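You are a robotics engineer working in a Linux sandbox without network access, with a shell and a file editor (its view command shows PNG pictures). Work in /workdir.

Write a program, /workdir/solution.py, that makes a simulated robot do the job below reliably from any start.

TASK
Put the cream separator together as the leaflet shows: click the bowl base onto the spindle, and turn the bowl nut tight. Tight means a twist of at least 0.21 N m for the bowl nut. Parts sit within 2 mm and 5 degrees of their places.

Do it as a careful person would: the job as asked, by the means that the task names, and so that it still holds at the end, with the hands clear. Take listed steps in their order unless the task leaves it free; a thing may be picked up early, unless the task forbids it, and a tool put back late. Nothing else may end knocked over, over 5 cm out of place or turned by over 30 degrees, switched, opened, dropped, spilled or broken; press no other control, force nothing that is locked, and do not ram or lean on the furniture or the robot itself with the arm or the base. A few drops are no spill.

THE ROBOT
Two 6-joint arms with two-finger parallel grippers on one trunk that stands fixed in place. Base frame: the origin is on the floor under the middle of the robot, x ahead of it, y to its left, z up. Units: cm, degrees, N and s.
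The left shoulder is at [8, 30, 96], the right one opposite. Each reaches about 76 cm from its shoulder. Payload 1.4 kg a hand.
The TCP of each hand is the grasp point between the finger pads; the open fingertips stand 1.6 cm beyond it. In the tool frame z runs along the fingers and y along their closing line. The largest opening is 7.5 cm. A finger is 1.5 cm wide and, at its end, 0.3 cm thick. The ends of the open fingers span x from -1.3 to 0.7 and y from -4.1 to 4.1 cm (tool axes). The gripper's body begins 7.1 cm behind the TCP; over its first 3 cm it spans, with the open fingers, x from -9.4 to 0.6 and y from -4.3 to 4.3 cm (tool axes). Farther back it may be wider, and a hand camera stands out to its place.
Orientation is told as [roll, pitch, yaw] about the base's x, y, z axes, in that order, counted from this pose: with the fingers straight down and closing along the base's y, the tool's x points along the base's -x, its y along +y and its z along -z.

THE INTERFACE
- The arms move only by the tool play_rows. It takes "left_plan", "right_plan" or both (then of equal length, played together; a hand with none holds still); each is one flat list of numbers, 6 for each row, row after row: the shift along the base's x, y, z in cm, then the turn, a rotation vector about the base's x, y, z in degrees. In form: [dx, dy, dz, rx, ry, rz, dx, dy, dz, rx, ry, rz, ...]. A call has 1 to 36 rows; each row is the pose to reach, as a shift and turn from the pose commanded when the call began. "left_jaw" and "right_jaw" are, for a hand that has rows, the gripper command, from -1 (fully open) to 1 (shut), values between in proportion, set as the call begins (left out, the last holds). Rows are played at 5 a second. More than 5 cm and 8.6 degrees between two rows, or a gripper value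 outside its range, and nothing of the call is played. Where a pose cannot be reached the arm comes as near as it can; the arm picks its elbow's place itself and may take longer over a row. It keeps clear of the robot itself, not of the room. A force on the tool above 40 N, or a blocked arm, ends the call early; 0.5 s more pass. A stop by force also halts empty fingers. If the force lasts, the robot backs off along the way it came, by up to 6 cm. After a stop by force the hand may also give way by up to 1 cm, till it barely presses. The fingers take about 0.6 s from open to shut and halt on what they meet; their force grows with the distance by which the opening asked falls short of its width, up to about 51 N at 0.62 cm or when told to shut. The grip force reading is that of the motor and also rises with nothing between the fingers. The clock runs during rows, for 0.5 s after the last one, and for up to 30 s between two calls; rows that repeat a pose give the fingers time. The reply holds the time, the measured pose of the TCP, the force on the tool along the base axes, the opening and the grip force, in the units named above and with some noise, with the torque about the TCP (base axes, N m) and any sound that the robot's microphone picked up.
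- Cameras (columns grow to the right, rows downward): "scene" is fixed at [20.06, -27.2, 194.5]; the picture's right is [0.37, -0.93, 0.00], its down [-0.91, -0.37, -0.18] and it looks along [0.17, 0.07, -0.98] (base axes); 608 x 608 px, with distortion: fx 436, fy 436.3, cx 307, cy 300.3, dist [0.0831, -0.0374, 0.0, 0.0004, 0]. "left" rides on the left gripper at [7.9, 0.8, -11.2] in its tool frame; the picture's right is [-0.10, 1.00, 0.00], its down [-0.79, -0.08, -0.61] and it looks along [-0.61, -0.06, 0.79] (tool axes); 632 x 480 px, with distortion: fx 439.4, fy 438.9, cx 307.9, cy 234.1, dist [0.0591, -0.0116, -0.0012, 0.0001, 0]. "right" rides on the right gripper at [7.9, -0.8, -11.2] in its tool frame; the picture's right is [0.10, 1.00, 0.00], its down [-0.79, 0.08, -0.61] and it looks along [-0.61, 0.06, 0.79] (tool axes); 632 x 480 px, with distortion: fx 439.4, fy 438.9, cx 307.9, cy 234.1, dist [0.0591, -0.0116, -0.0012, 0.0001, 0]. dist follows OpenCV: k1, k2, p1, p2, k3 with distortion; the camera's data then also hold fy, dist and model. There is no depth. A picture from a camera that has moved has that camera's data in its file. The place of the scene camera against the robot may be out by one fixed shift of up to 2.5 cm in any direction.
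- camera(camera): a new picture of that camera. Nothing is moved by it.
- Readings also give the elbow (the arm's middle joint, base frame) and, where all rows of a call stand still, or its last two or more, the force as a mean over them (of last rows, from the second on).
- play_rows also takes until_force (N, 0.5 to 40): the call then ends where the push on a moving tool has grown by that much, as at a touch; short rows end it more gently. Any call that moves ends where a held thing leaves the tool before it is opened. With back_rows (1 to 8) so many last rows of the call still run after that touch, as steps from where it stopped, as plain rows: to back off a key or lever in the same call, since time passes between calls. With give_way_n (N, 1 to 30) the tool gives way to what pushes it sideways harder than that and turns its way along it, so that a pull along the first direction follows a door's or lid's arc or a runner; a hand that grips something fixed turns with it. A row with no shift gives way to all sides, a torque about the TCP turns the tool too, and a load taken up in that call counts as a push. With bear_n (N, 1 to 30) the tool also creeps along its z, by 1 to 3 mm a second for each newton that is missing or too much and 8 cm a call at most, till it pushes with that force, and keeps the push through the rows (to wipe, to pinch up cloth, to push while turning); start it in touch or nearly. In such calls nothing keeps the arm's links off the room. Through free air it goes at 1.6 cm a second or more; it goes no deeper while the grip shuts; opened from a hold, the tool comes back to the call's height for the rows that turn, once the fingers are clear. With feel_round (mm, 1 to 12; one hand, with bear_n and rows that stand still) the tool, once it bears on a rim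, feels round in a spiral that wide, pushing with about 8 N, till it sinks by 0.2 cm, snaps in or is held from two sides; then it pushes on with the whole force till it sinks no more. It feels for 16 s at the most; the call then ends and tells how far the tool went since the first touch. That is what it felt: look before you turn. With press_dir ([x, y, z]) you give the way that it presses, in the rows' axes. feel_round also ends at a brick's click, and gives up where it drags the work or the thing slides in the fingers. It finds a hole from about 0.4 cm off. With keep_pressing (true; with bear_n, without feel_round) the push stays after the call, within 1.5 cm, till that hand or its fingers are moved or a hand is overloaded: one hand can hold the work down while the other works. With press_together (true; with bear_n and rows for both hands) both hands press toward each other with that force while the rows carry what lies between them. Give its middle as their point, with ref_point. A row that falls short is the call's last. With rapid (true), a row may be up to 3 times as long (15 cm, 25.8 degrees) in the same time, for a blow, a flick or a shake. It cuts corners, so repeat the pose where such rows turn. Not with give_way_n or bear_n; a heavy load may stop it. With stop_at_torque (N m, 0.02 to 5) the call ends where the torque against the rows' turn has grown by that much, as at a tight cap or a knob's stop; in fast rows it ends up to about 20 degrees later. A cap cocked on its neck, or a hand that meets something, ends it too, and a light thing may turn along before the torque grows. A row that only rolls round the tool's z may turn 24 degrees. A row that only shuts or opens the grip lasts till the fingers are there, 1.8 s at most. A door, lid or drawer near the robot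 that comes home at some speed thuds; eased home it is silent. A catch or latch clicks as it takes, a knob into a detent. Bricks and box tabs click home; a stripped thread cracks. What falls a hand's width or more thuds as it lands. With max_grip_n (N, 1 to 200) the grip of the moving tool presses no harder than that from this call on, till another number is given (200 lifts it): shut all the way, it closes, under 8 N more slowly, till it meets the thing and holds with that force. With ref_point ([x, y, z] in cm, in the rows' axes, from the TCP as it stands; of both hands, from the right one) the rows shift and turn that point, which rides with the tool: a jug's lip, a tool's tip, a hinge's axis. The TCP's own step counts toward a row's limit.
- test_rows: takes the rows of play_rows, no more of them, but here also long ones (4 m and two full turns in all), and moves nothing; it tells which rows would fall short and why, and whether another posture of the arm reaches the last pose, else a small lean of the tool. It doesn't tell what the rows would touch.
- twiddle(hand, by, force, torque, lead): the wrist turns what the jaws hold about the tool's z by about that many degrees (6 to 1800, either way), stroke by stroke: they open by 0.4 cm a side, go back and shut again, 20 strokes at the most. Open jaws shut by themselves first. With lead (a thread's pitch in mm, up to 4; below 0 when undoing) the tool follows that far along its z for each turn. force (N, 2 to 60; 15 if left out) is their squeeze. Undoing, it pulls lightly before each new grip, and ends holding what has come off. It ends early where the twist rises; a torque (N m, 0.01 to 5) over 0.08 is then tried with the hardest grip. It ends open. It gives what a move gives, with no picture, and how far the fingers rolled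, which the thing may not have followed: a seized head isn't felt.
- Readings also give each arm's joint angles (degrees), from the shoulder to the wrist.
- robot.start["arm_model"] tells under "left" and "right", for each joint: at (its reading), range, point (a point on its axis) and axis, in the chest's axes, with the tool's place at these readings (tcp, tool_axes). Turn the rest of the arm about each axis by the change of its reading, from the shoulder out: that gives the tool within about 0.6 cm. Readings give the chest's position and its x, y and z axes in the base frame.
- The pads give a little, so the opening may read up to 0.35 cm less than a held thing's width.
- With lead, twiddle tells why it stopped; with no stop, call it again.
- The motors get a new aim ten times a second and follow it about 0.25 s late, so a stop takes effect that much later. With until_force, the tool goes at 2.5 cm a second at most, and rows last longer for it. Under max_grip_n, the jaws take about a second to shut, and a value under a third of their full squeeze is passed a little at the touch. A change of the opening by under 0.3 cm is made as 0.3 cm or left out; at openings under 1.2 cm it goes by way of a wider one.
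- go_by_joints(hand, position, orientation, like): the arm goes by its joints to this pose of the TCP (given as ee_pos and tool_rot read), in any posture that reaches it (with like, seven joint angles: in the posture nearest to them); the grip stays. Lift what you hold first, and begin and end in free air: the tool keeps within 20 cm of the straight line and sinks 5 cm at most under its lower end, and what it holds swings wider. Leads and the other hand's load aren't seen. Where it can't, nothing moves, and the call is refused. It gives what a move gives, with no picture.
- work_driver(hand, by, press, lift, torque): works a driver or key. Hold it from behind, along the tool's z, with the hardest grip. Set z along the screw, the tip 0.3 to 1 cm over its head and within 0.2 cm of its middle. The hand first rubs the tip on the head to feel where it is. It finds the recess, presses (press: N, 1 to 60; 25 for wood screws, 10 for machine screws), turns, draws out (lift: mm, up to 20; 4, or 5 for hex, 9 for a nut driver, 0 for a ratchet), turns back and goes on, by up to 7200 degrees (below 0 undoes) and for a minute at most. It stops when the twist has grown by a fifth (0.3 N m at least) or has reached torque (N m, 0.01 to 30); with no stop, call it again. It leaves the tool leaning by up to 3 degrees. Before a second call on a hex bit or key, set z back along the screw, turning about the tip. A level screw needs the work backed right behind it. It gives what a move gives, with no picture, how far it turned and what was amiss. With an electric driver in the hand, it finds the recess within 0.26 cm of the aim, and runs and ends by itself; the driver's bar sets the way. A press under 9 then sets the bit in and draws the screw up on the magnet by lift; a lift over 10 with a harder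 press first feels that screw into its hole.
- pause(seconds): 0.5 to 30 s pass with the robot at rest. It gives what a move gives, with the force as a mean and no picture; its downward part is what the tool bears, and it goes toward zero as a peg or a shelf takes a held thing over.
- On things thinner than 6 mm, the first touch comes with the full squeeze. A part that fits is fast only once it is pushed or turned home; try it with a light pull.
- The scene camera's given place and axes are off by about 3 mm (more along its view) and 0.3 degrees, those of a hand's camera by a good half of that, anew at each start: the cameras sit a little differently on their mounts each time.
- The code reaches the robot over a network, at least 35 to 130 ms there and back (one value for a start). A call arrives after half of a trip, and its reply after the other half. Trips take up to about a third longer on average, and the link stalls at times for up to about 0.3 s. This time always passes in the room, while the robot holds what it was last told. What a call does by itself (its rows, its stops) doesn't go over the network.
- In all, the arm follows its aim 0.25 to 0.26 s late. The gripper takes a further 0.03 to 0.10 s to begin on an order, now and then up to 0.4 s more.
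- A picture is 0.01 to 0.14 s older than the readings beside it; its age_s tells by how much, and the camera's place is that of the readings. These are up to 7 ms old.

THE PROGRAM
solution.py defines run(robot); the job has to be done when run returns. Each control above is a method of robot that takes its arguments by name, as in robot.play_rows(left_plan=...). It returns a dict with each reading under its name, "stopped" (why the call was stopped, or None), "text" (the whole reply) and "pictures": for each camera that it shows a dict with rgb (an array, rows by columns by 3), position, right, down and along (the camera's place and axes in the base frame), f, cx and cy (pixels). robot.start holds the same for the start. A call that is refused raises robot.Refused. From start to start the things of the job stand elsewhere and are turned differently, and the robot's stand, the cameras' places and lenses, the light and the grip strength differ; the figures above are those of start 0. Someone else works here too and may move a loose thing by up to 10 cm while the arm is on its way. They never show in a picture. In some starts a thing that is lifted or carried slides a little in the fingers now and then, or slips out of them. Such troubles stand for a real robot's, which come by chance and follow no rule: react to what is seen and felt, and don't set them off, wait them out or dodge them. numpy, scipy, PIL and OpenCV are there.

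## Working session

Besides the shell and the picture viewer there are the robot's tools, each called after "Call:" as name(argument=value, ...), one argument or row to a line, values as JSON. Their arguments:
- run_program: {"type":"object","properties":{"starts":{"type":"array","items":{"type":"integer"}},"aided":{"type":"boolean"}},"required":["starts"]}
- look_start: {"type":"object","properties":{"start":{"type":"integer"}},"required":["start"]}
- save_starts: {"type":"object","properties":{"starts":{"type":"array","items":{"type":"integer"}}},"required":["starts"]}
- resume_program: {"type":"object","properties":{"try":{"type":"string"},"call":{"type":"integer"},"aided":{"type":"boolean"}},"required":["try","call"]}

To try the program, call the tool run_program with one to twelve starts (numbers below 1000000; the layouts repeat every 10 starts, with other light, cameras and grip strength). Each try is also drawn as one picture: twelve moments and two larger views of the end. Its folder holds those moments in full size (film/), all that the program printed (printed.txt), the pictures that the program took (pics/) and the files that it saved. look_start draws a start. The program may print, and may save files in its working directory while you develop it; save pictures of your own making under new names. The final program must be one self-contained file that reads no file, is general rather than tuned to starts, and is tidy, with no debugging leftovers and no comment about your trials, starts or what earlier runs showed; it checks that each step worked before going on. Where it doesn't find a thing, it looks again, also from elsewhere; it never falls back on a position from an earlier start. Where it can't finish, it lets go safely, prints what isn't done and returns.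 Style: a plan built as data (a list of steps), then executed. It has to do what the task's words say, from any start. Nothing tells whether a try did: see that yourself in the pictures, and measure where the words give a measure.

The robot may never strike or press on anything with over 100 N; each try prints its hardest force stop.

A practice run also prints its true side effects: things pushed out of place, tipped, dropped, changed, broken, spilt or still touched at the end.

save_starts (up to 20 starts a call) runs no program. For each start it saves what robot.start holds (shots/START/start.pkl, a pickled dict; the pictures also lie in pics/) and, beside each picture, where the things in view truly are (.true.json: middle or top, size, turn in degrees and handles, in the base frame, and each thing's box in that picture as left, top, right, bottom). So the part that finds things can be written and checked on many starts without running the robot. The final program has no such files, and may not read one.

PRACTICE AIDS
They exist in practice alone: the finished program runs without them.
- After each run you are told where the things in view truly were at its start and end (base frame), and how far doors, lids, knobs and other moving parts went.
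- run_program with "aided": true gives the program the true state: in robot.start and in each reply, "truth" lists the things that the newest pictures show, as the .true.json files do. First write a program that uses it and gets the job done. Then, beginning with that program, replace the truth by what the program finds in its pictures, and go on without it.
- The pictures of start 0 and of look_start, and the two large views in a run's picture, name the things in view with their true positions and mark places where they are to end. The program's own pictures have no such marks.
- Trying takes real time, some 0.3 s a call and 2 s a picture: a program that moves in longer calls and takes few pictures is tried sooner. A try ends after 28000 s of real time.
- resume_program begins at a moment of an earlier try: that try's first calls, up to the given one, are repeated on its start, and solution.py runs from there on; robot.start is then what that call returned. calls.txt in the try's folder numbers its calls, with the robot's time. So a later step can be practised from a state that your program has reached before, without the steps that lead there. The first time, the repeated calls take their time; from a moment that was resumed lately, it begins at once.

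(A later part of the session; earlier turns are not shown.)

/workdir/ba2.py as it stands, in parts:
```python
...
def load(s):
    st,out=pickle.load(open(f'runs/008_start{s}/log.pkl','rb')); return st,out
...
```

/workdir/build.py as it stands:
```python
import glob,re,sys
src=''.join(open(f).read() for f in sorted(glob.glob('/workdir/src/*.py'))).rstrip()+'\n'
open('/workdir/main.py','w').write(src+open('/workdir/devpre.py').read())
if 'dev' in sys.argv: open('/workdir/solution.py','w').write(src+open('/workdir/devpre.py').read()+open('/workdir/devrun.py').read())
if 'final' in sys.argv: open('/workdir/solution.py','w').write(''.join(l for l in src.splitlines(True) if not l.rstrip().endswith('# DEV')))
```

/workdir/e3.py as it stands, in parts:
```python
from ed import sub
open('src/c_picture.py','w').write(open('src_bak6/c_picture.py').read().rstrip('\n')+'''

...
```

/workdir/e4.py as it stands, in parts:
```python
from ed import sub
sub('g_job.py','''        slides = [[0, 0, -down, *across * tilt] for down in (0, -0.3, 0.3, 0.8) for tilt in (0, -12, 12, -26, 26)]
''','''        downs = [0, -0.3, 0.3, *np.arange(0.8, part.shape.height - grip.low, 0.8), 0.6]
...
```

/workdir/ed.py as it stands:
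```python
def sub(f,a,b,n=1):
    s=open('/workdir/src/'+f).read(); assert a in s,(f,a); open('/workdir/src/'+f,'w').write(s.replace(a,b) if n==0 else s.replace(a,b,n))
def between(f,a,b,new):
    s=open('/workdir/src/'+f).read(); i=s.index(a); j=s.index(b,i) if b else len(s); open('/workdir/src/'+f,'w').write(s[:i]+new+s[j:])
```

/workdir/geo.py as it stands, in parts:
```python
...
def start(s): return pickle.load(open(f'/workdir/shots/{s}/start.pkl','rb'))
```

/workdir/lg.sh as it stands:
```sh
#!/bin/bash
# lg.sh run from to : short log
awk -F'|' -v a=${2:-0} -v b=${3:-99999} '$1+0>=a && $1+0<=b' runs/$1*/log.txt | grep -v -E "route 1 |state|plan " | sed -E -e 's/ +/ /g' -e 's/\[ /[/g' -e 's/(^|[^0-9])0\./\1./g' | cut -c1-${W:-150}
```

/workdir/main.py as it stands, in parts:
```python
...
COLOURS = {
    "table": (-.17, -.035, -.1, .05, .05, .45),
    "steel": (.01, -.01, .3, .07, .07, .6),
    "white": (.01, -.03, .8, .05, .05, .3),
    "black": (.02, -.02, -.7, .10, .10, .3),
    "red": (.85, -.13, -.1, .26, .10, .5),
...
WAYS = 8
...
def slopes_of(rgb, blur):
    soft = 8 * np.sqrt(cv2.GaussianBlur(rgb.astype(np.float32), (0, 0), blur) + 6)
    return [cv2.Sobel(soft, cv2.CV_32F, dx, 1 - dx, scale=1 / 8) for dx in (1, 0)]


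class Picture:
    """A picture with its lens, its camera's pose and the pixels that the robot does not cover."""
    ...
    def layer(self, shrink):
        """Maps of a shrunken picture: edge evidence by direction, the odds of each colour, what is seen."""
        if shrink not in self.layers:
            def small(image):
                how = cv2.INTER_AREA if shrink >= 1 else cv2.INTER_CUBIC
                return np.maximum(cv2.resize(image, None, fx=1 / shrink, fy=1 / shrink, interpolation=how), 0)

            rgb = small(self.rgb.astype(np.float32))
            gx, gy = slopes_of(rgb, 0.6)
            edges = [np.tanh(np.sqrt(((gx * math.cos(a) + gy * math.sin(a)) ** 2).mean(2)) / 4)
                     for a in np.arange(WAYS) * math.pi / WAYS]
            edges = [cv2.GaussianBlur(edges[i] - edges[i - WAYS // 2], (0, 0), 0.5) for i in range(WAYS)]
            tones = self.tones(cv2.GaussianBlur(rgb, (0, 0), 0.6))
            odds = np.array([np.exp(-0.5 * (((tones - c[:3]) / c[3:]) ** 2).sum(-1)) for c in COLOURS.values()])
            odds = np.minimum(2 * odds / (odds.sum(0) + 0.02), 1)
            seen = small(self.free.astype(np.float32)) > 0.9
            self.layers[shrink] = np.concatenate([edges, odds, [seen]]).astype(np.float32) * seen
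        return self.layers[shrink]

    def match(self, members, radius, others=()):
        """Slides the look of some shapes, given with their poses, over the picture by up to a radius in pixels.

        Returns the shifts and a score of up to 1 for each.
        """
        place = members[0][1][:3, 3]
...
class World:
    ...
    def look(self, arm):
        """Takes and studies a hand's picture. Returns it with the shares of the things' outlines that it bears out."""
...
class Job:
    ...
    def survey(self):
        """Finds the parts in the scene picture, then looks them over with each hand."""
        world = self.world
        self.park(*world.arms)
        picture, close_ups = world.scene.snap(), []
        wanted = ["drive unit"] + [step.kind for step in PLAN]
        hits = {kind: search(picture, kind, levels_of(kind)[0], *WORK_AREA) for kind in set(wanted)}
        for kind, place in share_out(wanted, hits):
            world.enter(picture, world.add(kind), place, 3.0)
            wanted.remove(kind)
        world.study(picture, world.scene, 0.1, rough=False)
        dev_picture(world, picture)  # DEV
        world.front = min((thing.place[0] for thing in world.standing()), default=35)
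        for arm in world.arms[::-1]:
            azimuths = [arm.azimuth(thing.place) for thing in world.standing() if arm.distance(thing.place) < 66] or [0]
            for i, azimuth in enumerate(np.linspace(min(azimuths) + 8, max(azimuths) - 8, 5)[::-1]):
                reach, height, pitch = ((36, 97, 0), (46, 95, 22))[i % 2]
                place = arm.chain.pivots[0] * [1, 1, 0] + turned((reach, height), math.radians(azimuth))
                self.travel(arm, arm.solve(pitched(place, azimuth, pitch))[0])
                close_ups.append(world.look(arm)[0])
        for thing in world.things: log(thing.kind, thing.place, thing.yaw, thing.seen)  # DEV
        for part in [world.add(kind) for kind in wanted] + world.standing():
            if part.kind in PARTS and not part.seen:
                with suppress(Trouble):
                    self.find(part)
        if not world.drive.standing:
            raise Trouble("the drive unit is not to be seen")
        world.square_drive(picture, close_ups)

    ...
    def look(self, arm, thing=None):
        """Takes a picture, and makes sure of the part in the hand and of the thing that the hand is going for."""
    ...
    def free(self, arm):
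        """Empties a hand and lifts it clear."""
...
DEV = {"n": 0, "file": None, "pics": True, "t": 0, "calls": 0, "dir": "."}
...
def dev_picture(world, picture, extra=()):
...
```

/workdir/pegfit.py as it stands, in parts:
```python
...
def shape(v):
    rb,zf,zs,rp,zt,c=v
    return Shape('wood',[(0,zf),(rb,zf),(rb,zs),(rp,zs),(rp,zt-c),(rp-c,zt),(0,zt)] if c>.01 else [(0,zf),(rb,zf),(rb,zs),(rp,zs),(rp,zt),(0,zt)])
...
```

Call:
run_program(
  starts=[90,91,92,93,94,95,96,97,98,99,100,101],
  aided=false,
)

```text
start 90: the program did not end by itself; ended at 74 s after 22 calls; force stops 0; side effects: none; picture: runs/027_start90/film.png
truly, at the start (base frame, cm): bowl seal middle [31.9, -59.2, 76.2], turned -75.0 degrees; milk distributor middle [33.1, -32.4, 76.7], turned -112.0 degrees; cone disc middle [32.5, 1.7, 76.7], turned -95.0 degrees; cone disc middle [31.7, -6.5, 76.7], turned -95.0 degrees; cone disc middle [30.9, -14.6, 76.7], turned -95.0 degrees; cone disc middle [30.1, -22.8, 76.7], turned -95.0 degrees; cone disc middle [40.6, 0.9, 76.7], turned -95.0 degrees; cone disc middle [39.8, -7.2, 76.7], turned -95.0 degrees; cone disc middle [39.1, -15.4, 76.7], turned -95.0 degrees; top disc middle [38.3, -23.6, 77.6], turned -95.0 degrees; bowl hood middle [30.6, -68.6, 77.6], turned -89.0 degrees; bowl guard middle [44.2, -48.3, 76.7], turned -95.0 degrees; skim spout middle [54.8, -14.8, 75.2], turned 73.0 degrees; cream spout middle [68.1, -42.8, 75.2], turned -79.0 degrees; float chamber middle [47.7, -61.7, 76.2], turned -92.0 degrees; milk float middle [53.1, -74.6, 75.0], turned -54.0 degrees
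truly, at the end (base frame, cm): bowl seal middle [31.9, -59.2, 76.2], turned -75.0 degrees; milk distributor middle [33.1, -32.4, 76.7], turned -112.0 degrees; cone disc middle [32.5, 1.7, 76.7], turned -95.0 degrees; cone disc middle [31.7, -6.5, 76.7], turned -95.0 degrees; cone disc middle [30.9, -14.6, 76.7], turned -95.0 degrees; cone disc middle [30.1, -22.8, 76.7], turned -95.0 degrees; cone disc middle [40.6, 0.9, 76.7], turned -95.0 degrees; cone disc middle [39.8, -7.2, 76.7], turned -95.0 degrees; cone disc middle [39.1, -15.4, 76.7], turned -95.0 degrees; top disc middle [38.3, -23.6, 77.6], turned -95.0 degrees; bowl hood middle [30.6, -68.6, 77.6], turned -89.0 degrees; bowl guard middle [44.2, -48.3, 76.7], turned -95.0 degrees; skim spout middle [54.8, -14.8, 75.2], turned 73.0 degrees; cream spout middle [68.1, -42.8, 75.2], turned -79.0 degrees; float chamber middle [47.7, -61.7, 76.2], turned -92.0 degrees; milk float middle [53.1, -74.6, 75.0], turned -54.0 degrees

start 91: the program did not end by itself; ended at 70 s after 18 calls; force stops 0; side effects: none; picture: runs/027_start91/film.png
truly, at the start (base frame, cm): bowl seal middle [42.1, -37.8, 76.2], turned -77.0 degrees; milk distributor middle [40.1, -20.8, 76.7], turned -85.0 degrees; cone disc middle [43.0, 26.0, 76.7], turned -90.0 degrees; cone disc middle [43.0, 17.8, 76.7], turned -90.0 degrees; cone disc middle [43.1, 9.6, 76.7], turned -90.0 degrees; cone disc middle [43.2, 1.4, 76.7], turned -90.0 degrees; cone disc middle [51.2, 26.1, 76.7], turned -90.0 degrees; cone disc middle [51.2, 17.9, 76.7], turned -90.0 degrees; cone disc middle [51.3, 9.7, 76.7], turned -90.0 degrees; top disc middle [51.4, 1.5, 77.6], turned -90.0 degrees; bowl hood middle [40.1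, -48.2, 77.6], turned -91.0 degrees; bowl guard middle [54.6, -28.4, 76.7], turned -85.0 degrees; skim spout middle [66.7, 3.8, 75.2], turned 60.0 degrees; cream spout middle [74.5, -29.0, 75.2], turned -62.0 degrees; float chamber middle [54.6, -41.7, 76.2], turned -90.0 degrees; milk float middle [60.0, -54.9, 75.0], turned -101.0 degrees
truly, at the end (base frame, cm): bowl seal middle [42.1, -37.8, 76.2], turned -77.0 degrees; milk distributor middle [40.1, -20.8, 76.7], turned -85.0 degrees; cone disc middle [43.0, 26.0, 76.7], turned -90.0 degrees; cone disc middle [43.0, 17.8, 76.7], turned -90.0 degrees; cone disc middle [43.1, 9.6, 76.7], turned -90.0 degrees; cone disc middle [43.2, 1.4, 76.7], turned -90.0 degrees; cone disc middle [51.2, 26.1, 76.7], turned -90.0 degrees; cone disc middle [51.2, 17.9, 76.7], turned -90.0 degrees; cone disc middle [51.3, 9.7, 76.7], turned -90.0 degrees; top disc middle [51.4, 1.5, 77.6], turned -90.0 degrees; bowl hood middle [40.1, -48.2, 77.6], turned -91.0 degrees; bowl guard middle [54.6, -28.4, 76.7], turned -85.0 degrees; skim spout middle [66.7, 3.8, 75.2], turned 60.0 degrees; cream spout middle [74.5, -29.0, 75.2], turned -62.0 degrees; float chamber middle [54.6, -41.7, 76.2], turned -90.0 degrees; milk float middle [60.0, -54.9, 75.0], turned -101.0 degrees

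start 92: the program ran to its end; ended at 1910 s after 679 calls; force stops 0; side effects: none; picture: runs/027_start92/film.png
truly, at the start (base frame, cm): bowl seal middle [43.5, -38.0, 76.2], turned -90.0 degrees; milk distributor middle [48.2, -12.0, 76.7], turned -88.0 degrees; cone disc middle [42.5, 23.4, 76.7], turned -89.0 degrees; cone disc middle [42.7, 15.2, 76.7], turned -89.0 degrees; cone disc middle [42.9, 7.0, 76.7], turned -89.0 degrees; cone disc middle [43.1, -1.2, 76.7], turned -89.0 degrees; cone disc middle [50.7, 23.6, 76.7], turned -89.0 degrees; cone disc middle [50.9, 15.4, 76.7], turned -89.0 degrees; cone disc middle [51.1, 7.2, 76.7], turned -89.0 degrees; top disc middle [51.3, -1.0, 77.6], turned -89.0 degrees; bowl hood middle [43.2, -48.2, 77.6], turned -121.0 degrees; bowl guard middle [54.4, -28.1, 76.7], turned -98.0 degrees; skim spout middle [67.4, 6.5, 75.2], turned 73.0 degrees; cream spout middle [70.6, -29.3, 75.2], turned -73.0 degrees; float chamber middle [57.5, -41.5, 76.2], turned -90.0 degrees; milk float middle [54.0, -57.5, 75.0], turned -101.0 degrees
truly, at the end (base frame, cm): bowl guard middle [58.4, -13.1, 84.5], turned -88.0 degrees; skim spout middle [57.2, -10.7, 88.0], turned 118.0 degrees; cream spout middle [57.5, -14.9, 90.0], turned -118.0 degrees; float chamber middle [58.4, -13.1, 93.0], turned -60.0 degrees; milk tank middle [58.3, -13.1, 97.9], turned -133.0 degrees; tank stopper middle [58.3, -13.1, 99.4], turned -62.0 degrees; seal rest middle [43.5, -38.0, 75.0], turned -90.0 degrees
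Trying again, as the bowl base is not where it was.
all done
real 3574 cpu 247 calls 679 pics 166

start 93: the program ran to its end; ended at 1864 s after 690 calls; force stops 0; side effects: none; picture: runs/027_start93/film.png
truly, at the start (base frame, cm): bowl seal middle [41.2, -36.4, 76.2], turned -77.0 degrees; milk distributor middle [46.1, -11.9, 76.7], turned -81.0 degrees; cone disc middle [40.9, 28.5, 76.7], turned -90.0 degrees; cone disc middle [40.9, 20.3, 76.7], turned -90.0 degrees; cone disc middle [41.0, 12.1, 76.7], turned -90.0 degrees; cone disc middle [41.0, 3.9, 76.7], turned -90.0 degrees; cone disc middle [49.1, 28.5, 76.7], turned -90.0 degrees; cone disc middle [49.1, 20.3, 76.7], turned -90.0 degrees; cone disc middle [49.2, 12.1, 76.7], turned -90.0 degrees; top disc middle [49.2, 3.9, 77.6], turned -90.0 degrees; bowl hood middle [40.8, -47.1, 77.6], turned -99.0 degrees; bowl guard middle [54.1, -27.2, 76.7], turned -87.0 degrees; skim spout middle [65.3, 5.7, 75.2], turned 74.0 degrees; cream spout middle [76.4, -29.5, 75.2], turned -112.0 degrees; float chamber middle [57.6, -42.1, 76.2], turned -83.0 degrees; milk float middle [47.4, -55.4, 75.0], turned -90.0 degrees
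truly, at the end (base frame, cm): bowl guard middle [58.5, -13.0, 84.5], turned -76.0 degrees; skim spout middle [57.3, -10.6, 88.0], turned 117.0 degrees; cream spout middle [57.6, -14.7, 90.0], turned -120.0 degrees; float chamber middle [58.7, -12.9, 93.0], turned -53.0 degrees; milk tank middle [58.7, -12.9, 97.9], turned -126.0 degrees; tank stopper middle [58.8, -12.9, 99.4], turned -35.0 degrees; seal rest middle [41.2, -36.4, 75.0], turned -77.0 degrees
Trying again, as there is no free way for the arm.
all done
real 3750 cpu 223 calls 690 pics 170

start 94: the program ran to its end; ended at 2080 s after 770 calls; force stops 0; side effects: none; picture: runs/027_start94/film.png
truly, at the start (base frame, cm): bowl seal middle [42.9, -39.1, 76.2], turned -99.0 degrees; milk distributor middle [40.1, -19.0, 76.7], turned -84.0 degrees; cone disc middle [42.2, 23.8, 76.7], turned -89.0 degrees; cone disc middle [42.3, 15.6, 76.7], turned -89.0 degrees; cone disc middle [42.4, 7.4, 76.7], turned -89.0 degrees; cone disc middle [42.5, -0.8, 76.7], turned -89.0 degrees; cone disc middle [50.4, 23.9, 76.7], turned -89.0 degrees; cone disc middle [50.5, 15.7, 76.7], turned -89.0 degrees; cone disc middle [50.6, 7.5, 76.7], turned -89.0 degrees; top disc middle [50.7, -0.7, 77.6], turned -89.0 degrees; bowl hood middle [40.7, -49.3, 77.6], turned -90.0 degrees; bowl guard middle [54.0, -27.3, 76.7], turned -94.0 degrees; skim spout middle [65.0, 5.7, 75.2], turned 74.0 degrees; cream spout middle [73.3, -33.9, 75.2], turned -89.0 degrees; float chamber middle [54.0, -41.8, 76.2], turned -92.0 degrees; milk float middle [55.8, -52.3, 75.0], turned -105.0 degrees
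truly, at the end (base frame, cm): bowl guard middle [58.6, -13.0, 84.5], turned -85.0 degrees; skim spout middle [57.2, -10.7, 88.0], turned 119.0 degrees; cream spout middle [57.5, -14.8, 90.0], turned -118.0 degrees; float chamber middle [58.5, -13.0, 93.0], turned -62.0 degrees; milk tank middle [58.4, -13.0, 97.9], turned -164.0 degrees; tank stopper middle [58.3, -13.0, 99.4], turned -78.0 degrees; seal rest middle [42.9, -39.1, 75.0], turned -99.0 degrees
Trying again, as the bowl base is not where it was.
all done
real 3909 cpu 255 calls 770 pics 190

start 95: the program did not end by itself; ended at 62 s after 17 calls; force stops 0; side effects: none; picture: runs/027_start95/film.png
truly, at the start (base frame, cm): bowl seal middle [42.3, -37.2, 76.2], turned -93.0 degrees; milk distributor middle [43.1, -19.2, 76.7], turned -88.0 degrees; cone disc middle [40.8, 22.4, 76.7], turned -92.0 degrees; cone disc middle [40.6, 14.2, 76.7], turned -92.0 degrees; cone disc middle [40.4, 6.0, 76.7], turned -92.0 degrees; cone disc middle [40.2, -2.2, 76.7], turned -92.0 degrees; cone disc middle [49.0, 22.2, 76.7], turned -92.0 degrees; cone disc middle [48.8, 14.0, 76.7], turned -92.0 degrees; cone disc middle [48.6, 5.8, 76.7], turned -92.0 degrees; top disc middle [48.4, -2.4, 77.6], turned -92.0 degrees; bowl hood middle [44.0, -48.4, 77.6], turned -99.0 degrees; bowl guard middle [54.9, -26.8, 76.7], turned -112.0 degrees; skim spout middle [63.4, 6.8, 75.2], turned 77.0 degrees; cream spout middle [77.2, -23.6, 75.2], turned -67.0 degrees; float chamber middle [57.0, -42.5, 76.2], turned -94.0 degrees; milk float middle [62.4, -57.4, 75.0], turned -57.0 degrees
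truly, at the end (base frame, cm): bowl seal middle [42.3, -37.2, 76.2], turned -93.0 degrees; milk distributor middle [43.1, -19.2, 76.7], turned -88.0 degrees; cone disc middle [40.8, 22.4, 76.7], turned -92.0 degrees; cone disc middle [40.6, 14.2, 76.7], turned -92.0 degrees; cone disc middle [40.4, 6.0, 76.7], turned -92.0 degrees; cone disc middle [40.2, -2.2, 76.7], turned -92.0 degrees; cone disc middle [49.0, 22.2, 76.7], turned -92.0 degrees; cone disc middle [48.8, 14.0, 76.7], turned -92.0 degrees; cone disc middle [48.6, 5.8, 76.7], turned -92.0 degrees; top disc middle [48.4, -2.4, 77.6], turned -92.0 degrees; bowl hood middle [44.0, -48.4, 77.6], turned -99.0 degrees; bowl guard middle [54.9, -26.8, 76.7], turned -112.0 degrees; skim spout middle [63.4, 6.8, 75.2], turned 77.0 degrees; cream spout middle [77.2, -23.6, 75.2], turned -67.0 degrees; float chamber middle [57.0, -42.5, 76.2], turned -94.0 degrees; milk float middle [62.4, -57.4, 75.0], turned -57.0 degrees

start 96: the program did not end by itself; ended at 41 s after 7 calls; force stops 0; side effects: none; picture: runs/027_start96/film.png
truly, at the start (base frame, cm): bowl seal middle [43.8, -38.2, 76.2], turned -95.0 degrees; milk distributor middle [39.9, -19.4, 76.7], turned -84.0 degrees; cone disc middle [43.7, 26.1, 76.7], turned -96.0 degrees; cone disc middle [42.9, 17.9, 76.7], turned -96.0 degrees; cone disc middle [42.1, 9.8, 76.7], turned -96.0 degrees; cone disc middle [41.3, 1.6, 76.7], turned -96.0 degrees; cone disc middle [51.9, 25.2, 76.7], turned -96.0 degrees; cone disc middle [51.0, 17.1, 76.7], turned -96.0 degrees; cone disc middle [50.2, 8.9, 76.7], turned -96.0 degrees; top disc middle [49.4, 0.8, 77.6], turned -96.0 degrees; bowl hood middle [42.3, -48.4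, 77.6], turned -112.0 degrees; bowl guard middle [56.0, -28.0, 76.7], turned -94.0 degrees; skim spout middle [64.9, 4.5, 75.2], turned 70.0 degrees; cream spout middle [76.1, -25.2, 75.2], turned -109.0 degrees; float chamber middle [57.7, -43.0, 76.2], turned -90.0 degrees; milk float middle [55.0, -54.6, 75.0], turned -114.0 degrees
truly, at the end (base frame, cm): bowl seal middle [43.8, -38.2, 76.2], turned -95.0 degrees; milk distributor middle [39.9, -19.4, 76.7], turned -84.0 degrees; cone disc middle [43.7, 26.1, 76.7], turned -96.0 degrees; cone disc middle [42.9, 17.9, 76.7], turned -96.0 degrees; cone disc middle [41.3, 1.6, 76.7], turned -96.0 degrees; cone disc middle [51.9, 25.2, 76.7], turned -96.0 degrees; cone disc middle [51.0, 17.1, 76.7], turned -96.0 degrees; cone disc middle [50.2, 8.9, 76.7], turned -96.0 degrees; top disc middle [49.4, 0.8, 77.6], turned -96.0 degrees; bowl hood middle [42.3, -48.4, 77.6], turned -112.0 degrees; bowl guard middle [56.0, -28.0, 76.7], turned -94.0 degrees; skim spout middle [64.9, 4.5, 75.2], turned 70.0 degrees; cream spout middle [76.1, -25.2, 75.2], turned -109.0 degrees; float chamber middle [57.7, -43.0, 76.2], turned -90.0 degrees; milk float middle [55.0, -54.6, 75.0], turned -114.0 degrees; milk tank middle [67.5, 22.5, 77.3], turned -90.0 degrees

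start 97: the program ran to its end; ended at 2123 s after 771 calls; force stops 0; side effects: none; picture: runs/027_start97/film.png
truly, at the start (base frame, cm): bowl seal middle [44.6, -38.9, 76.2], turned -80.0 degrees; milk distributor middle [48.7, -18.2, 76.7], turned -85.0 degrees; cone disc middle [42.4, 31.0, 76.7], turned -89.0 degrees; cone disc middle [42.6, 22.8, 76.7], turned -89.0 degrees; cone disc middle [42.7, 14.6, 76.7], turned -89.0 degrees; cone disc middle [42.9, 6.4, 76.7], turned -89.0 degrees; cone disc middle [50.6, 31.1, 76.7], turned -89.0 degrees; cone disc middle [50.8, 22.9, 76.7], turned -89.0 degrees; cone disc middle [50.9, 14.7, 76.7], turned -89.0 degrees; top disc middle [51.1, 6.6, 77.6], turned -89.0 degrees; bowl hood middle [45.0, -49.4, 77.6], turned -84.0 degrees; bowl guard middle [56.1, -29.3, 76.7], turned -91.0 degrees; skim spout middle [67.2, 3.1, 75.2], turned 40.0 degrees; cream spout middle [73.5, -30.5, 75.2], turned -73.0 degrees; float chamber middle [57.5, -43.0, 76.2], turned -91.0 degrees; milk float middle [55.8, -53.4, 75.0], turned -88.0 degrees
truly, at the end (base frame, cm): bowl guard middle [58.5, -13.0, 84.5], turned -79.0 degrees; skim spout middle [57.2, -10.6, 88.0], turned 118.0 degrees; cream spout middle [57.4, -14.7, 90.0], turned -119.0 degrees; milk tank middle [58.4, -13.0, 97.9], turned -104.0 degrees; tank stopper middle [58.3, -13.0, 99.4], turned -25.0 degrees; seal rest middle [44.6, -38.9, 75.0], turned -80.0 degrees
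Trying again, as the milk distributor is not where it was.
all done
real 3790 cpu 290 calls 771 pics 192

start 98: the program ran to its end; ended at 2062 s after 744 calls; force stops 0; side effects: none; picture: runs/027_start98/film.png
truly, at the start (base frame, cm): bowl seal middle [44.1, -37.6, 76.2], turned -79.0 degrees; milk distributor middle [46.7, -17.5, 76.7], turned -94.0 degrees; cone disc middle [44.0, 28.4, 76.7], turned -91.0 degrees; cone disc middle [43.9, 20.2, 76.7], turned -91.0 degrees; cone disc middle [43.7, 12.0, 76.7], turned -91.0 degrees; cone disc middle [43.5, 3.8, 76.7], turned -91.0 degrees; cone disc middle [52.2, 28.2, 76.7], turned -91.0 degrees; cone disc middle [52.1, 20.0, 76.7], turned -91.0 degrees; cone disc middle [51.9, 11.8, 76.7], turned -91.0 degrees; top disc middle [51.7, 3.6, 77.6], turned -91.0 degrees; bowl hood middle [41.0, -49.1, 77.6], turned -95.0 degrees; bowl guard middle [55.2, -27.5, 76.7], turned -92.0 degrees; skim spout middle [64.9, 4.5, 75.2], turned 70.0 degrees; cream spout middle [73.8, -26.9, 75.2], turned -79.0 degrees; float chamber middle [59.7, -42.6, 76.2], turned -92.0 degrees; milk float middle [52.1, -57.1, 75.0], turned -112.0 degrees
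truly, at the end (base frame, cm): bowl guard middle [58.5, -13.0, 84.5], turned -85.0 degrees; skim spout middle [57.2, -10.6, 88.0], turned 118.0 degrees; cream spout middle [57.4, -14.8, 90.0], turned -120.0 degrees; float chamber middle [58.3, -13.0, 93.0], turned -61.0 degrees; milk tank middle [58.3, -13.0, 97.9], turned -158.0 degrees; tank stopper middle [58.3, -13.0, 99.4], turned -58.0 degrees
all done
real 3992 cpu 264 calls 744 pics 183

start 99: the program ran to its end; ended at 809 s after 250 calls; force stops 0; side effects: none; picture: runs/027_start99/film.png
truly, at the start (base frame, cm): bowl seal middle [41.0, -37.4, 76.2], turned -93.0 degrees; milk distributor middle [45.8, -6.9, 76.7], turned -84.0 degrees; cone disc middle [42.3, 31.1, 76.7], turned -88.0 degrees; cone disc middle [42.6, 22.9, 76.7], turned -88.0 degrees; cone disc middle [43.0, 14.7, 76.7], turned -88.0 degrees; cone disc middle [43.3, 6.5, 76.7], turned -88.0 degrees; cone disc middle [50.5, 31.4, 76.7], turned -88.0 degrees; cone disc middle [50.8, 23.2, 76.7], turned -88.0 degrees; cone disc middle [51.2, 15.1, 76.7], turned -88.0 degrees; top disc middle [51.5, 6.9, 77.6], turned -88.0 degrees; bowl hood middle [40.8, -47.0, 77.6], turned -90.0 degrees; bowl guard middle [55.7, -28.9, 76.7], turned -93.0 degrees; skim spout middle [67.1, 2.9, 75.2], turned 41.0 degrees; cream spout middle [79.1, -26.3, 75.2], turned -117.0 degrees; float chamber middle [62.9, -42.2, 76.2], turned -86.0 degrees; milk float middle [64.3, -55.9, 75.0], turned -54.0 degrees
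truly, at the end (base frame, cm): bowl seal middle [41.0, -37.4, 76.2], turned -93.0 degrees; milk distributor middle [46.0, -6.6, 76.7], turned -86.0 degrees; cone disc middle [42.3, 31.1, 76.7], turned -88.0 degrees; cone disc middle [42.6, 22.9, 76.7], turned -88.0 degrees; cone disc middle [43.0, 14.7, 76.7], turned -88.0 degrees; cone disc middle [43.3, 6.5, 76.7], turned -88.0 degrees; cone disc middle [50.5, 31.4, 76.7], turned -88.0 degrees; cone disc middle [50.8, 23.2, 76.7], turned -88.0 degrees; cone disc middle [51.2, 15.1, 76.7], turned -88.0 degrees; top disc middle [51.5, 6.9, 77.6], turned -88.0 degrees; bowl hood middle [40.8, -47.0, 77.6], turned -90.0 degrees; bowl guard middle [55.7, -28.9, 76.7], turned -93.0 degrees; skim spout middle [67.1, 2.9, 75.2], turned 41.0 degrees; cream spout middle [79.1, -26.3, 75.2], turned -117.0 degrees; float chamber middle [62.9, -42.2, 76.2], turned -86.0 degrees; milk float middle [64.3, -55.9, 75.0], turned -54.0 degrees
Trying again, as stopped in row 9 (right hand): the held thing left the tool; the commanded pose is now the measured one.
Trying again, as the bowl base is not to be seen standing on the table.
Trying again, as the bowl base is not to be seen standing on the table.
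Trying again, as the bowl base is not to be seen standing on the table.
Trying again, as the bowl base is not to be seen standing on the table.
Trying again, as the bowl base is not to be seen standing on the table.
Trying again, as the bowl base is not to be seen standing on the table.
                             ~~~~~~~^^^^^^^^^
  File "solution.py", line 2154, in fit
    raise Trouble(trouble) from trouble
<run_path>.Trouble: the bowl base is not to be seen standing on the table

real 1158 cpu 187 calls 250 pics 104

start 100: the program ran to its end; ended at 1371 s after 514 calls; force stops 0; side effects: none; picture: runs/027_start100/film.png
truly, at the start (base frame, cm): bowl seal middle [31.9, -59.2, 76.2], turned -75.0 degrees; milk distributor middle [33.2, -32.4, 76.7], turned -112.0 degrees; cone disc middle [32.5, 1.7, 76.7], turned -95.0 degrees; cone disc middle [31.7, -6.5, 76.7], turned -95.0 degrees; cone disc middle [30.9, -14.6, 76.7], turned -95.0 degrees; cone disc middle [30.1, -22.8, 76.7], turned -95.0 degrees; cone disc middle [40.6, 0.9, 76.7], turned -95.0 degrees; cone disc middle [39.8, -7.2, 76.7], turned -95.0 degrees; cone disc middle [39.1, -15.4, 76.7], turned -95.0 degrees; top disc middle [38.3, -23.6, 77.6], turned -95.0 degrees; bowl hood middle [30.6, -68.6, 77.6], turned -89.0 degrees; bowl guard middle [44.2, -48.3, 76.7], turned -95.0 degrees; skim spout middle [54.8, -14.8, 75.2], turned 73.0 degrees; cream spout middle [68.1, -42.8, 75.2], turned -79.0 degrees; float chamber middle [47.7, -61.7, 76.2], turned -92.0 degrees; milk float middle [53.1, -74.6, 75.0], turned -54.0 degrees
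truly, at the end (base frame, cm): bowl seal middle [48.0, -31.3, 83.7], turned -25.0 degrees; milk distributor middle [33.5, 13.3, 75.8], turned -43.0 degrees; cone disc middle [32.5, 1.7, 76.7], turned -95.0 degrees; cone disc middle [31.7, -6.5, 76.7], turned -95.0 degrees; cone disc middle [30.9, -14.6, 76.7], turned -95.0 degrees; cone disc middle [30.1, -22.8, 76.7], turned -95.0 degrees; cone disc middle [40.6, 0.9, 76.7], turned -95.0 degrees; cone disc middle [39.8, -7.2, 76.7], turned -95.0 degrees; cone disc middle [39.1, -15.4, 76.7], turned -95.0 degrees; top disc middle [38.3, -23.6, 77.6], turned -95.0 degrees; bowl hood middle [30.6, -68.6, 77.6], turned -89.0 degrees; bowl guard middle [44.2, -48.3, 76.7], turned -95.0 degrees; skim spout middle [54.8, -14.8, 75.2], turned 73.0 degrees; cream spout middle [68.1, -42.8, 75.2], turned -79.0 degrees; float chamber middle [47.7, -61.7, 76.2], turned -92.0 degrees; milk float middle [53.1, -74.6, 75.0], turned -54.0 degrees
Trying again, as the milk distributor does not go down to its place.
Trying again, as stopped in row 12 (right hand): the held thing left the tool; the commanded pose is now the measured one.
Trying again, as the milk distributor does not sit in its place.
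Trying again, as the milk distributor does not go down to its place.
Trying again, as the milk distributor does not go down to its place.
Trying again, as the milk distributor is not to be seen in the hand.
Trying again, as the milk distributor is not where it was.
                      ~~~~~~~^^^^^^^^^
  File "solution.py", line 2154, in fit
    raise Trouble(trouble) from trouble
<run_path>.Trouble: the milk distributor is not to be seen standing on the table

real 2257 cpu 183 calls 514 pics 165

start 101: the program did not end by itself; ended at 75 s after 21 calls; force stops 0; side effects: none; picture: runs/027_start101/film.png
truly, at the start (base frame, cm): bowl seal middle [42.1, -37.8, 76.2], turned -77.0 degrees; milk distributor middle [40.1, -20.8, 76.7], turned -85.0 degrees; cone disc middle [43.0, 26.0, 76.7], turned -90.0 degrees; cone disc middle [43.0, 17.8, 76.7], turned -90.0 degrees; cone disc middle [43.1, 9.6, 76.7], turned -90.0 degrees; cone disc middle [43.2, 1.4, 76.7], turned -90.0 degrees; cone disc middle [51.2, 26.1, 76.7], turned -90.0 degrees; cone disc middle [51.2, 17.9, 76.7], turned -90.0 degrees; cone disc middle [51.3, 9.7, 76.7], turned -90.0 degrees; top disc middle [51.4, 1.5, 77.6], turned -90.0 degrees; bowl hood middle [40.1, -48.2, 77.6], turned -91.0 degrees; bowl guard middle [54.6, -28.4, 76.7], turned -85.0 degrees; skim spout middle [66.7, 3.8, 75.2], turned 60.0 degrees; cream spout middle [74.5, -29.0, 75.2], turned -62.0 degrees; float chamber middle [54.6, -41.7, 76.2], turned -90.0 degrees; milk float middle [60.0, -54.9, 75.0], turned -101.0 degrees
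truly, at the end (base frame, cm): bowl seal middle [42.1, -37.8, 76.2], turned -77.0 degrees; milk distributor middle [40.1, -20.8, 76.7], turned -85.0 degrees; cone disc middle [43.0, 26.0, 76.7], turned -90.0 degrees; cone disc middle [43.0, 17.8, 76.7], turned -90.0 degrees; cone disc middle [43.1, 9.6, 76.7], turned -90.0 degrees; cone disc middle [43.2, 1.4, 76.7], turned -90.0 degrees; cone disc middle [51.2, 26.1, 76.7], turned -90.0 degrees; cone disc middle [51.2, 17.9, 76.7], turned -90.0 degrees; cone disc middle [51.3, 9.7, 76.7], turned -90.0 degrees; top disc middle [51.4, 1.5, 77.6], turned -90.0 degrees; bowl hood middle [40.1, -48.2, 77.6], turned -91.0 degrees; bowl guard middle [54.6, -28.4, 76.7], turned -85.0 degrees; skim spout middle [66.7, 3.8, 75.2], turned 60.0 degrees; cream spout middle [74.5, -29.0, 75.2], turned -62.0 degrees; float chamber middle [54.6, -41.7, 76.2], turned -90.0 degrees; milk float middle [60.0, -54.9, 75.0], turned -101.0 degrees
```

```bash
cd /workdir; for s in 90 91 95 96 101; do echo == $s; cat runs/027_start$s/printed.txt | tail -3; tail -n 2 runs/027_start$s/log.txt | cut -c1-120; tail -n 2 runs/027_start$s/calls.txt; ls -l --time-style=full-iso runs/027_start$s/log.txt; done; dmesg 2>/dev/null | grep -i "kill\|oom" | tail -8 | cut -c1-220; free -m; cat /sys/fs/cgroup/memory.events 2>/dev/null; ps aux --sort=-rss | head -5 | cut -c1-150
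```

```text
== 90
20|p9   look right jump [ 0.66  0.07 -0.18 -0.21 -0.4  -0.26] top72 guar84 disc82 crea76 skim70 unit71
20|p9   route 1 -16.75
21 74.0 s play_rows
22 74.1 s camera
-rw-r--r-- 1 agent agent 1371 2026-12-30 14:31:37.661208381 +0000 runs/027_start90/log.txt
== 91
16|p7   route 1 -16.73
18|p7   again 0.51 0.59
17 70.1 s play_rows
18 70.2 s camera
-rw-r--r-- 1 agent agent 1154 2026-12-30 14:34:52.349215496 +0000 runs/027_start91/log.txt
== 95
16|p7   look right jump [ 0.26  0.27 -0.2  -1.22  0.14  1.58] top77 skim71 disc59 peg45 disc83 peg52 disc60 peg36 disc75
16|p7   route 1 -16.75
16 58.3 s camera
17 61.7 s play_rows
-rw-r--r-- 1 agent agent 1187 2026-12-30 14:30:55.665206846 +0000 runs/027_start95/log.txt
== 96
5|p2   look left jump [ 0.24 -0.08 -0.11  0.52 -2.65  1.23] top89 disc71 peg66 disc66 peg61 disc89 peg51 disc47 disc89 p
5|p2   route 1 -16.75
6 40.2 s play_rows
7 40.7 s camera
-rw-r--r-- 1 agent agent 259 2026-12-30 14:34:47.421215316 +0000 runs/027_start96/log.txt
== 101
20|p9   look right jump [-0.15  0.08  0.16  0.64  0.05 -0.1 ] dist75 top86 guar95 crea65 seal92 stan97 base86 disc94 uni
20|p9   route 1 -16.75
20 71.8 s camera
21 74.8 s play_rows
-rw-r--r-- 1 agent agent 1441 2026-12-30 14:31:49.101208799 +0000 runs/027_start101/log.txt
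               total        used        free      shared  buff/cache   available
Mem:            3984         294        3764          13         100        3690
Swap:              0           0           0
USER       PID %CPU %MEM    VSZ   RSS TTY      STAT START   TIME COMMAND
root         1  0.5  0.3  67404 14568 ?        S<Ll Dec29   6:18 /process_api --firecracker-init --addr 0.0.0.0:2024 --max-ws-buffer-size 32768 --bloc
agent    26137  0.0  0.1   7112  4216 ?        R    18:22   0:00 ps aux --sort=-rss
agent    26139  0.0  0.0   7696  3404 ?        S    18:22   0:00 cut -c1-150
```

```bash
cd /workdir; cat > e5.py <<'E'
from ed import sub
sub('c_picture.py','''            rgb = small(self.rgb.astype(np.float32))
            gx, gy = slopes_of(rgb, 0.6)
            edges = [np.tanh(np.sqrt(((gx * math.cos(a) + gy * math.sin(a)) ** 2).mean(2)) / 4)
                     for a in np.arange(WAYS) * math.pi / WAYS]
            edges = [cv2.GaussianBlur(edges[i] - edges[i - WAYS // 2], (0, 0), 0.5) for i in range(WAYS)]
            tones = self.tones(cv2.GaussianBlur(rgb, (0, 0), 0.6))
            odds = np.array([np.exp(-0.5 * (((tones - c[:3]) / c[3:]) ** 2).sum(-1)) for c in COLOURS.values()])
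            odds = np.minimum(2 * odds / (odds.sum(0) + 0.02), 1)
            seen = small(self.free.astype(np.float32)) > 0.9
            self.layers[shrink] = np.concatenate([edges, odds, [seen]]).astype(np.float32) * seen
        return self.layers[shrink]
''','''            rgb = small(self.rgb.astype(np.float32))
            maps = self.layers[shrink] = np.ones((WAYS + len(COLOURS) + 1, *rgb.shape[:2]), np.float32)
            edges, odds = maps[:WAYS], maps[WAYS:-1]
            gx, gy = slopes_of(rgb, 0.6)
            for edge, angle in zip(edges, np.arange(WAYS) * math.pi / WAYS):
                edge[:] = np.tanh(np.sqrt(np.square(gx * math.cos(angle) + gy * math.sin(angle)).mean(2)) / 4)
            for edge, crosswise in zip(edges, edges[WAYS // 2:]):
                edge[:] = cv2.GaussianBlur(edge - crosswise, (0, 0), 0.5)
                crosswise[:] = -edge
            tones = self.tones(cv2.GaussianBlur(rgb, (0, 0), 0.6))
            for odd, colour in zip(odds, np.float32(list(COLOURS.values()))):
                odd[:] = np.exp(-0.5 * np.square((tones - colour[:3]) / colour[3:]).sum(-1))
            odds /= odds.sum(0) / 2 + 0.01
            np.minimum(odds, 1, out=odds)
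            maps *= small(self.free.astype(np.float32)) > 0.9
        return self.layers[shrink]
''')
sub('g_job.py','''                close_ups.append(world.look(arm)[0])
''','''                close_ups.append(world.look(arm)[0])
                close_ups[-1].layers.clear()
''')
sub('g_job.py','''        dev_picture(world, picture)  # DEV
        world.front''','''        picture.layers.clear()
        dev_picture(world, picture)  # DEV
        world.front''')
E
cp main.py main_old.py; python3 e5.py; python3 build.py; OMP_NUM_THREADS=1 timeout 300 python3 t_mem.py | tr '\n' ' '; python3 - <<'E'
import pickle,time,main,main_old,numpy as np
s=pickle.load(open('shots/2/start.pkl','rb'))
for k in ('scene','left'):
  for sh in (.5,1,2):
    t=time.time(); a=main.Picture(s['pictures'][k]).layer(sh); t1=time.time(); b=main_old.Picture(s['pictures'][k]).layer(sh); print(k,sh,np.abs(a-b).max(),round(t1-t,2),round(time.time()-t1,2))
E
W=150 ./lg.sh 027_start99 20 60 | grep -v "settle\|spot\|look" | head -30
```

```text
np cv2 (43, 42) main (78, 78) 3 (97, 85) 5 (322, 177) 7 (322, 209) 9 (322, 195) 11 (322, 202) 13 (418, 242) 16 (418, 258) 18 (418, 227) 20 (418, 234) 22 (418, 244) 24 (418, 251) 28 (418, 258) 679 (418, 308) KeyError('scene') (418, 258) scene 0.5 6.556511e-07 1.04 1.84
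scene 1 5.364418e-07 0.26 0.28
scene 2 5.364418e-07 0.07 0.08
left 0.5 5.9604645e-07 0.9 1.35
left 1 5.9604645e-07 0.19 0.32
left 2 5.364418e-07 0.04 0.07
24|p11 bowl nut [41.51 -58.22 74. ] -.0 True
24|p11 milk distributor [45.27 -6.48 74.01] -.0 True
24|p11 bowl guard [55.23 -28.39 74. ] .01 True
24|p11 top disc [50.91 7.36 76.09] .0 True
24|p11 peg [50.91 7.36 73.99] .0 False
24|p11 cream spout [79.57 -23.85 73.99] -118.86 True
24|p11 tank stopper [51.69 -45.03 74.67] -.0 True
24|p11 holder [51.69 -45.03 74.01] -.0 True
24|p11 milk float [63.91 -55.31 74. ] -.0 True
24|p11 cone disc [42.73 6.96 76.1 ] .0 True
24|p11 peg [42.76 6.97 74. ] -.0 True
24|p11 milk tank [65.64 26.36 74. ] .0 True
24|p11 bowl seal [40.65 -36.94 76. ] -.06 True
24|p11 seal stand [40.62 -36.94 74. ] -2.12 True
24|p11 cone disc [41.98 23.35 76.1 ] -.0 True
24|p11 peg [42. 23.34 74. ] -.0 True
24|p11 cone disc [42.36 15.16 76.1 ] .0 True
24|p11 peg [42.39 15.16 74.01] -.0 True
24|p11 cone disc [41.59 31.57 76.1 ] -.0 True
24|p11 peg [41.61 31.56 74. ] -.0 True
24|p11 cone disc [50.54 15.54 76.1 ] -.0 True
24|p11 peg [50.56 15.54 74. ] -.0 True
24|p11 cone disc [49.75 31.94 76.1 ] .0 True
24|p11 peg [49.78 31.94 74. ] .0 True
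24|p11 bowl base [43.6 -27.44 74. ] -.0 True
24|p11 bowl hood [40.42 -46.58 74. ] .0 True
24|p11 cone disc [50.16 23.75 76.1 ] .0 True
24|p11 peg [50.19 23.75 74. ] .0 True
24|p11 drive unit [57.95 -12.45 73.98] .28 True
24|p11 skim spout [64.5 1.65 74.02] 42.37 True
```

View /workdir/runs/027_start99/film.png

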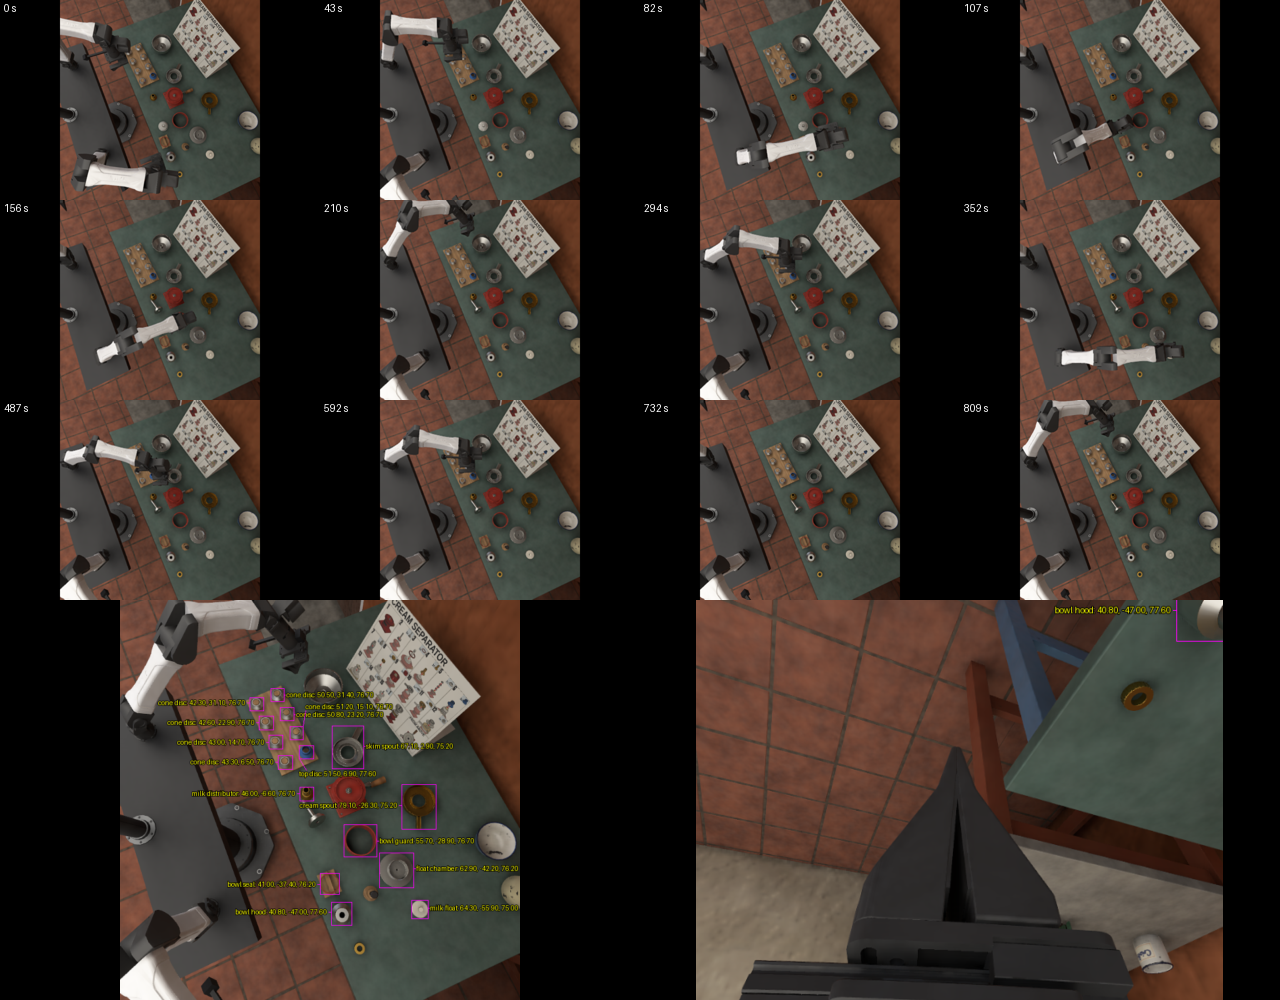

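```bash
cd /workdir; W=130 ./lg.sh 027_start99 25 36 | grep -v "settle\|spot\|look" | head -12; echo; W=130 ./lg.sh 027_start100 60 200 | grep -v "settle\|spot\|look\|trim" | cut -c1-110 | head -90
```

```text
28|p12 aim 0 .1
29|p12 trim [-.11 .03 -.19] err [.07 -.24 -.14 .15 .15 -.01]
31|p12 shut [-.12 .07 -.24] 1.49 57.6
33|p12 nudged float chamber [.11 .01 . . -. -. ] .48 .69
33|p13 load .66 moved [-.06 . -.01 -.08 -.57 .05] tilt .62 opening 1.49
33|p13 route 3 .0
34|p13 STOPPED stopped in row 9 (right hand): the held thing left the tool; the commanded pose is now the measured one
34|p13 []
34|p13 TROUBLE stopped in row 9 (right hand): the held thing left the tool; the commanded pose is now the measured one 
34|p13 FIND bowl base [47.53 -17.13 85.45] True
36|p13 nudged milk distributor [.14 .35 . . . . ] .33 .84

60|p20 aim 1 .03
63|p20 shut [-.11 -.09 -.21] .42 15.9
65|p21 load .79 moved [-.16 -.01 -.06 1.34 -1.04 -1.96] tilt 2.68 opening .42
65|p21 route 4 -.79
68|p22 load .78 moved [-. -.01 -.05 .98 2.38 -1.33] tilt 3.18 opening .38
68|p22 aim 0 .08
70|p23 load .77 moved [.02 . -.02 .14 -.02 -.12] tilt 1.92 opening .38
70|p23 brink [.14 .08 .06]
73|p24 load .76 moved [.01 . -.02 -.03 .07 .1 ] tilt 1.76 opening .38
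73|p24 lowered [.03 .07 1.38] 1.76 [.8, .1, 1.1]
76|p24 again .54 .35
76|p25 left [.01 .03 .74] .5 [.02 .14 -.12 6.73 -1.42 -.12]
78|p26 left [-. .05 .74] .69 [-.03 .05 .59 -3.1 -.69 -. ]
79|p26 route 4 .0
82|p27 aim 0 .1
86|p28 left [-.02 .04 -.01] .43 [-.01 .06 .02 .28 -.88 -. ]
86|p28 route 4 .08
88|p29 left [-.05 .04 -. ] .68 [-.08 .02 -.04 .23 1.13 -. ]
88|p29 LEG milk distributor right 25 0 swing -6.16 3.35 to [49.02 -32.33 83.92] elbow 143.83 81.32
92|p30 aim 0 .15
96|p31 aim 1 .05
99|p31 shut [-.13 -.08 -.15] 2.27 47.5
101|p32 load .86 moved [-.03 . .01 .04 .04 -.03] tilt .04 opening 2.27
104|p33 load .84 moved [. . -.04 -.04 -.39 .02] tilt .36 opening 2.27
104|p33 aim 0 .14
107|p34 load .82 moved [. . -. .08 -.01 -.05] tilt .15 opening 2.27
107|p34 aim 1 .05
109|p35 load .81 moved [-.01 -. . -.09 .02 .05] tilt .18 opening 2.27
109|p35 lowered [-.01 -.02 .46] .18 [-.6, -.5, 5.1]
110|p35 circled [. -.02 .48]
112|p36 load .84 moved [.01 -.01 -.01 .03 .08 -.01] tilt .25 opening 2.24
112|p36 lowered [. .01 .46] .25 [-1.3, -.5, 2.8]
116|p37 load .81 moved [-. . -. .07 -.05 -.05] tilt .15 opening 2.24
116|p37 aim 0 .12
118|p38 load .81 moved [-. . . .03 -.03 -.02] tilt .08 opening 2.24
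118|p38 aim 1 .06
120|p39 load .77 moved [. . .01 -.06 .22 .03] tilt .44 opening 2.24
120|p39 lowered [-.01 -.01 .47] .44 [-.4, .1, 5.2]
121|p39 circled [.01 . .51]
123|p40 load .81 moved [. -.01 -.02 .04 -.13 -.01] tilt .53 opening 2.24
123|p40 lowered [.01 -.01 .46] .53 [-1.2, .4, 5.0]
127|p41 load .82 moved [.01 .01 . .02 .07 -.02] tilt .32 opening 2.24
127|p41 aim 0 .08
129|p42 load .79 moved [-.01 -. . -.06 .11 .03] tilt .12 opening 2.24
129|p42 lowered [. .04 .46] .12 [-1.6, 1.0, 5.5]
130|p42 circled [-. .14 .46]
132|p42 again .53 .55
132|p43 load .82 moved [. -.01 -.02 .07 -.24 -.03] tilt .61 opening 2.24
132|p43 lowered [-.01 .08 .5 ] .61 [-2.6, .6, 3.7]
136|p44 load .81 moved [-. .01 .01 .02 .09 -.02] tilt .13 opening 2.24
136|p44 aim 0 .14
138|p45 load .84 moved [. . -. .02 -. -.01] tilt .15 opening 2.24
138|p45 aim 1 .08
140|p46 load .78 moved [-. . .01 -.06 .18 .03] tilt .23 opening 2.24
140|p46 lowered [.01 .04 .45] .23 [-.7, .2, 6.3]
141|p46 circled [-.04 .06 .48]
143|p47 load .79 moved [-.01 -. . .05 -.26 -.02] tilt .51 opening 2.24
143|p47 lowered [-.01 .02 .46] .51 [-1.2, .9, 3.7]
147|p48 load .85 moved [.01 . -.02 .01 -.02 -.01] tilt .14 opening 2.24
147|p48 aim 0 .13
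149|p49 load .83 moved [-. . . .01 -.01 -. ] tilt .29 opening 2.24
149|p49 aim 1 .03
151|p50 load .76 moved [-. . .01 -.05 .17 .03] tilt .18 opening 2.24
151|p50 lowered [.01 .01 .45] .18 [-.9, -.2, 5.0]
152|p50 circled [.03 -.1 .46]
154|p51 load .84 moved [-.01 -.01 -. .03 -.31 -.01] tilt .57 opening 2.24
154|p51 lowered [.05 -.02 .46] .57 [-1.1, -.3, 3.4]
155|p51 TROUBLE the milk distributor does not go down to its place 
156|p51 route 6 .12
159|p52 load .84 moved [.13 -.01 .32 .05 -.07 -.01] tilt .4 opening 2.24
159|p52 aim 0 .25
161|p53 load .85 moved [-.04 . .06 -.01 .04 -. ] tilt .36 opening 2.24
161|p53 lowered [-.05 .15 .01] .36 [.6, .1, .1]
163|p53 LEG milk distributor right 30 0 swing -26.2 3.38 to [49.06 -32.35 83.92] elbow 146.56 89.06
167|p54 aim 0 .14
170|p54 shut [-.14 .03 -.23] 2.3 47.7
172|p55 load .84 moved [-.02 .01 .01 -.03 .21 . ] tilt .15 opening 2.3
173|p55 STOPPED stopped in row 12 (right hand): the held thing left the tool; the commanded pose is now the me
173|p55 HEARD ['heard: thud']
173|p55 []
173|p55 TROUBLE stopped in row 12 (right hand): the held thing left the tool; the commanded pose is now the me
173|p55 FIND milk distributor [41.23 -32.5 95.91] True
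176|p57 FIND milk distributor [41.04 -36.14 74. ] True
179|p59 LEG milk distributor right 35 0 swing 9.95 3.37 to [49.08 -32.33 83.92] elbow 136.34 96.38
183|p60 aim 0 .09
186|p60 shut [-.1 -.16 -.1 ] 2.24 48.1
188|p61 load .81 moved [-.01 .01 -.01 -.04 .48 .01] tilt .61 opening 2.24
188|p61 route 9 .96
191|p62 load .81 moved [-.01 . -.01 -.01 -.25 .01] tilt .15 opening 2.24
191|p62 aim 0 .08
```

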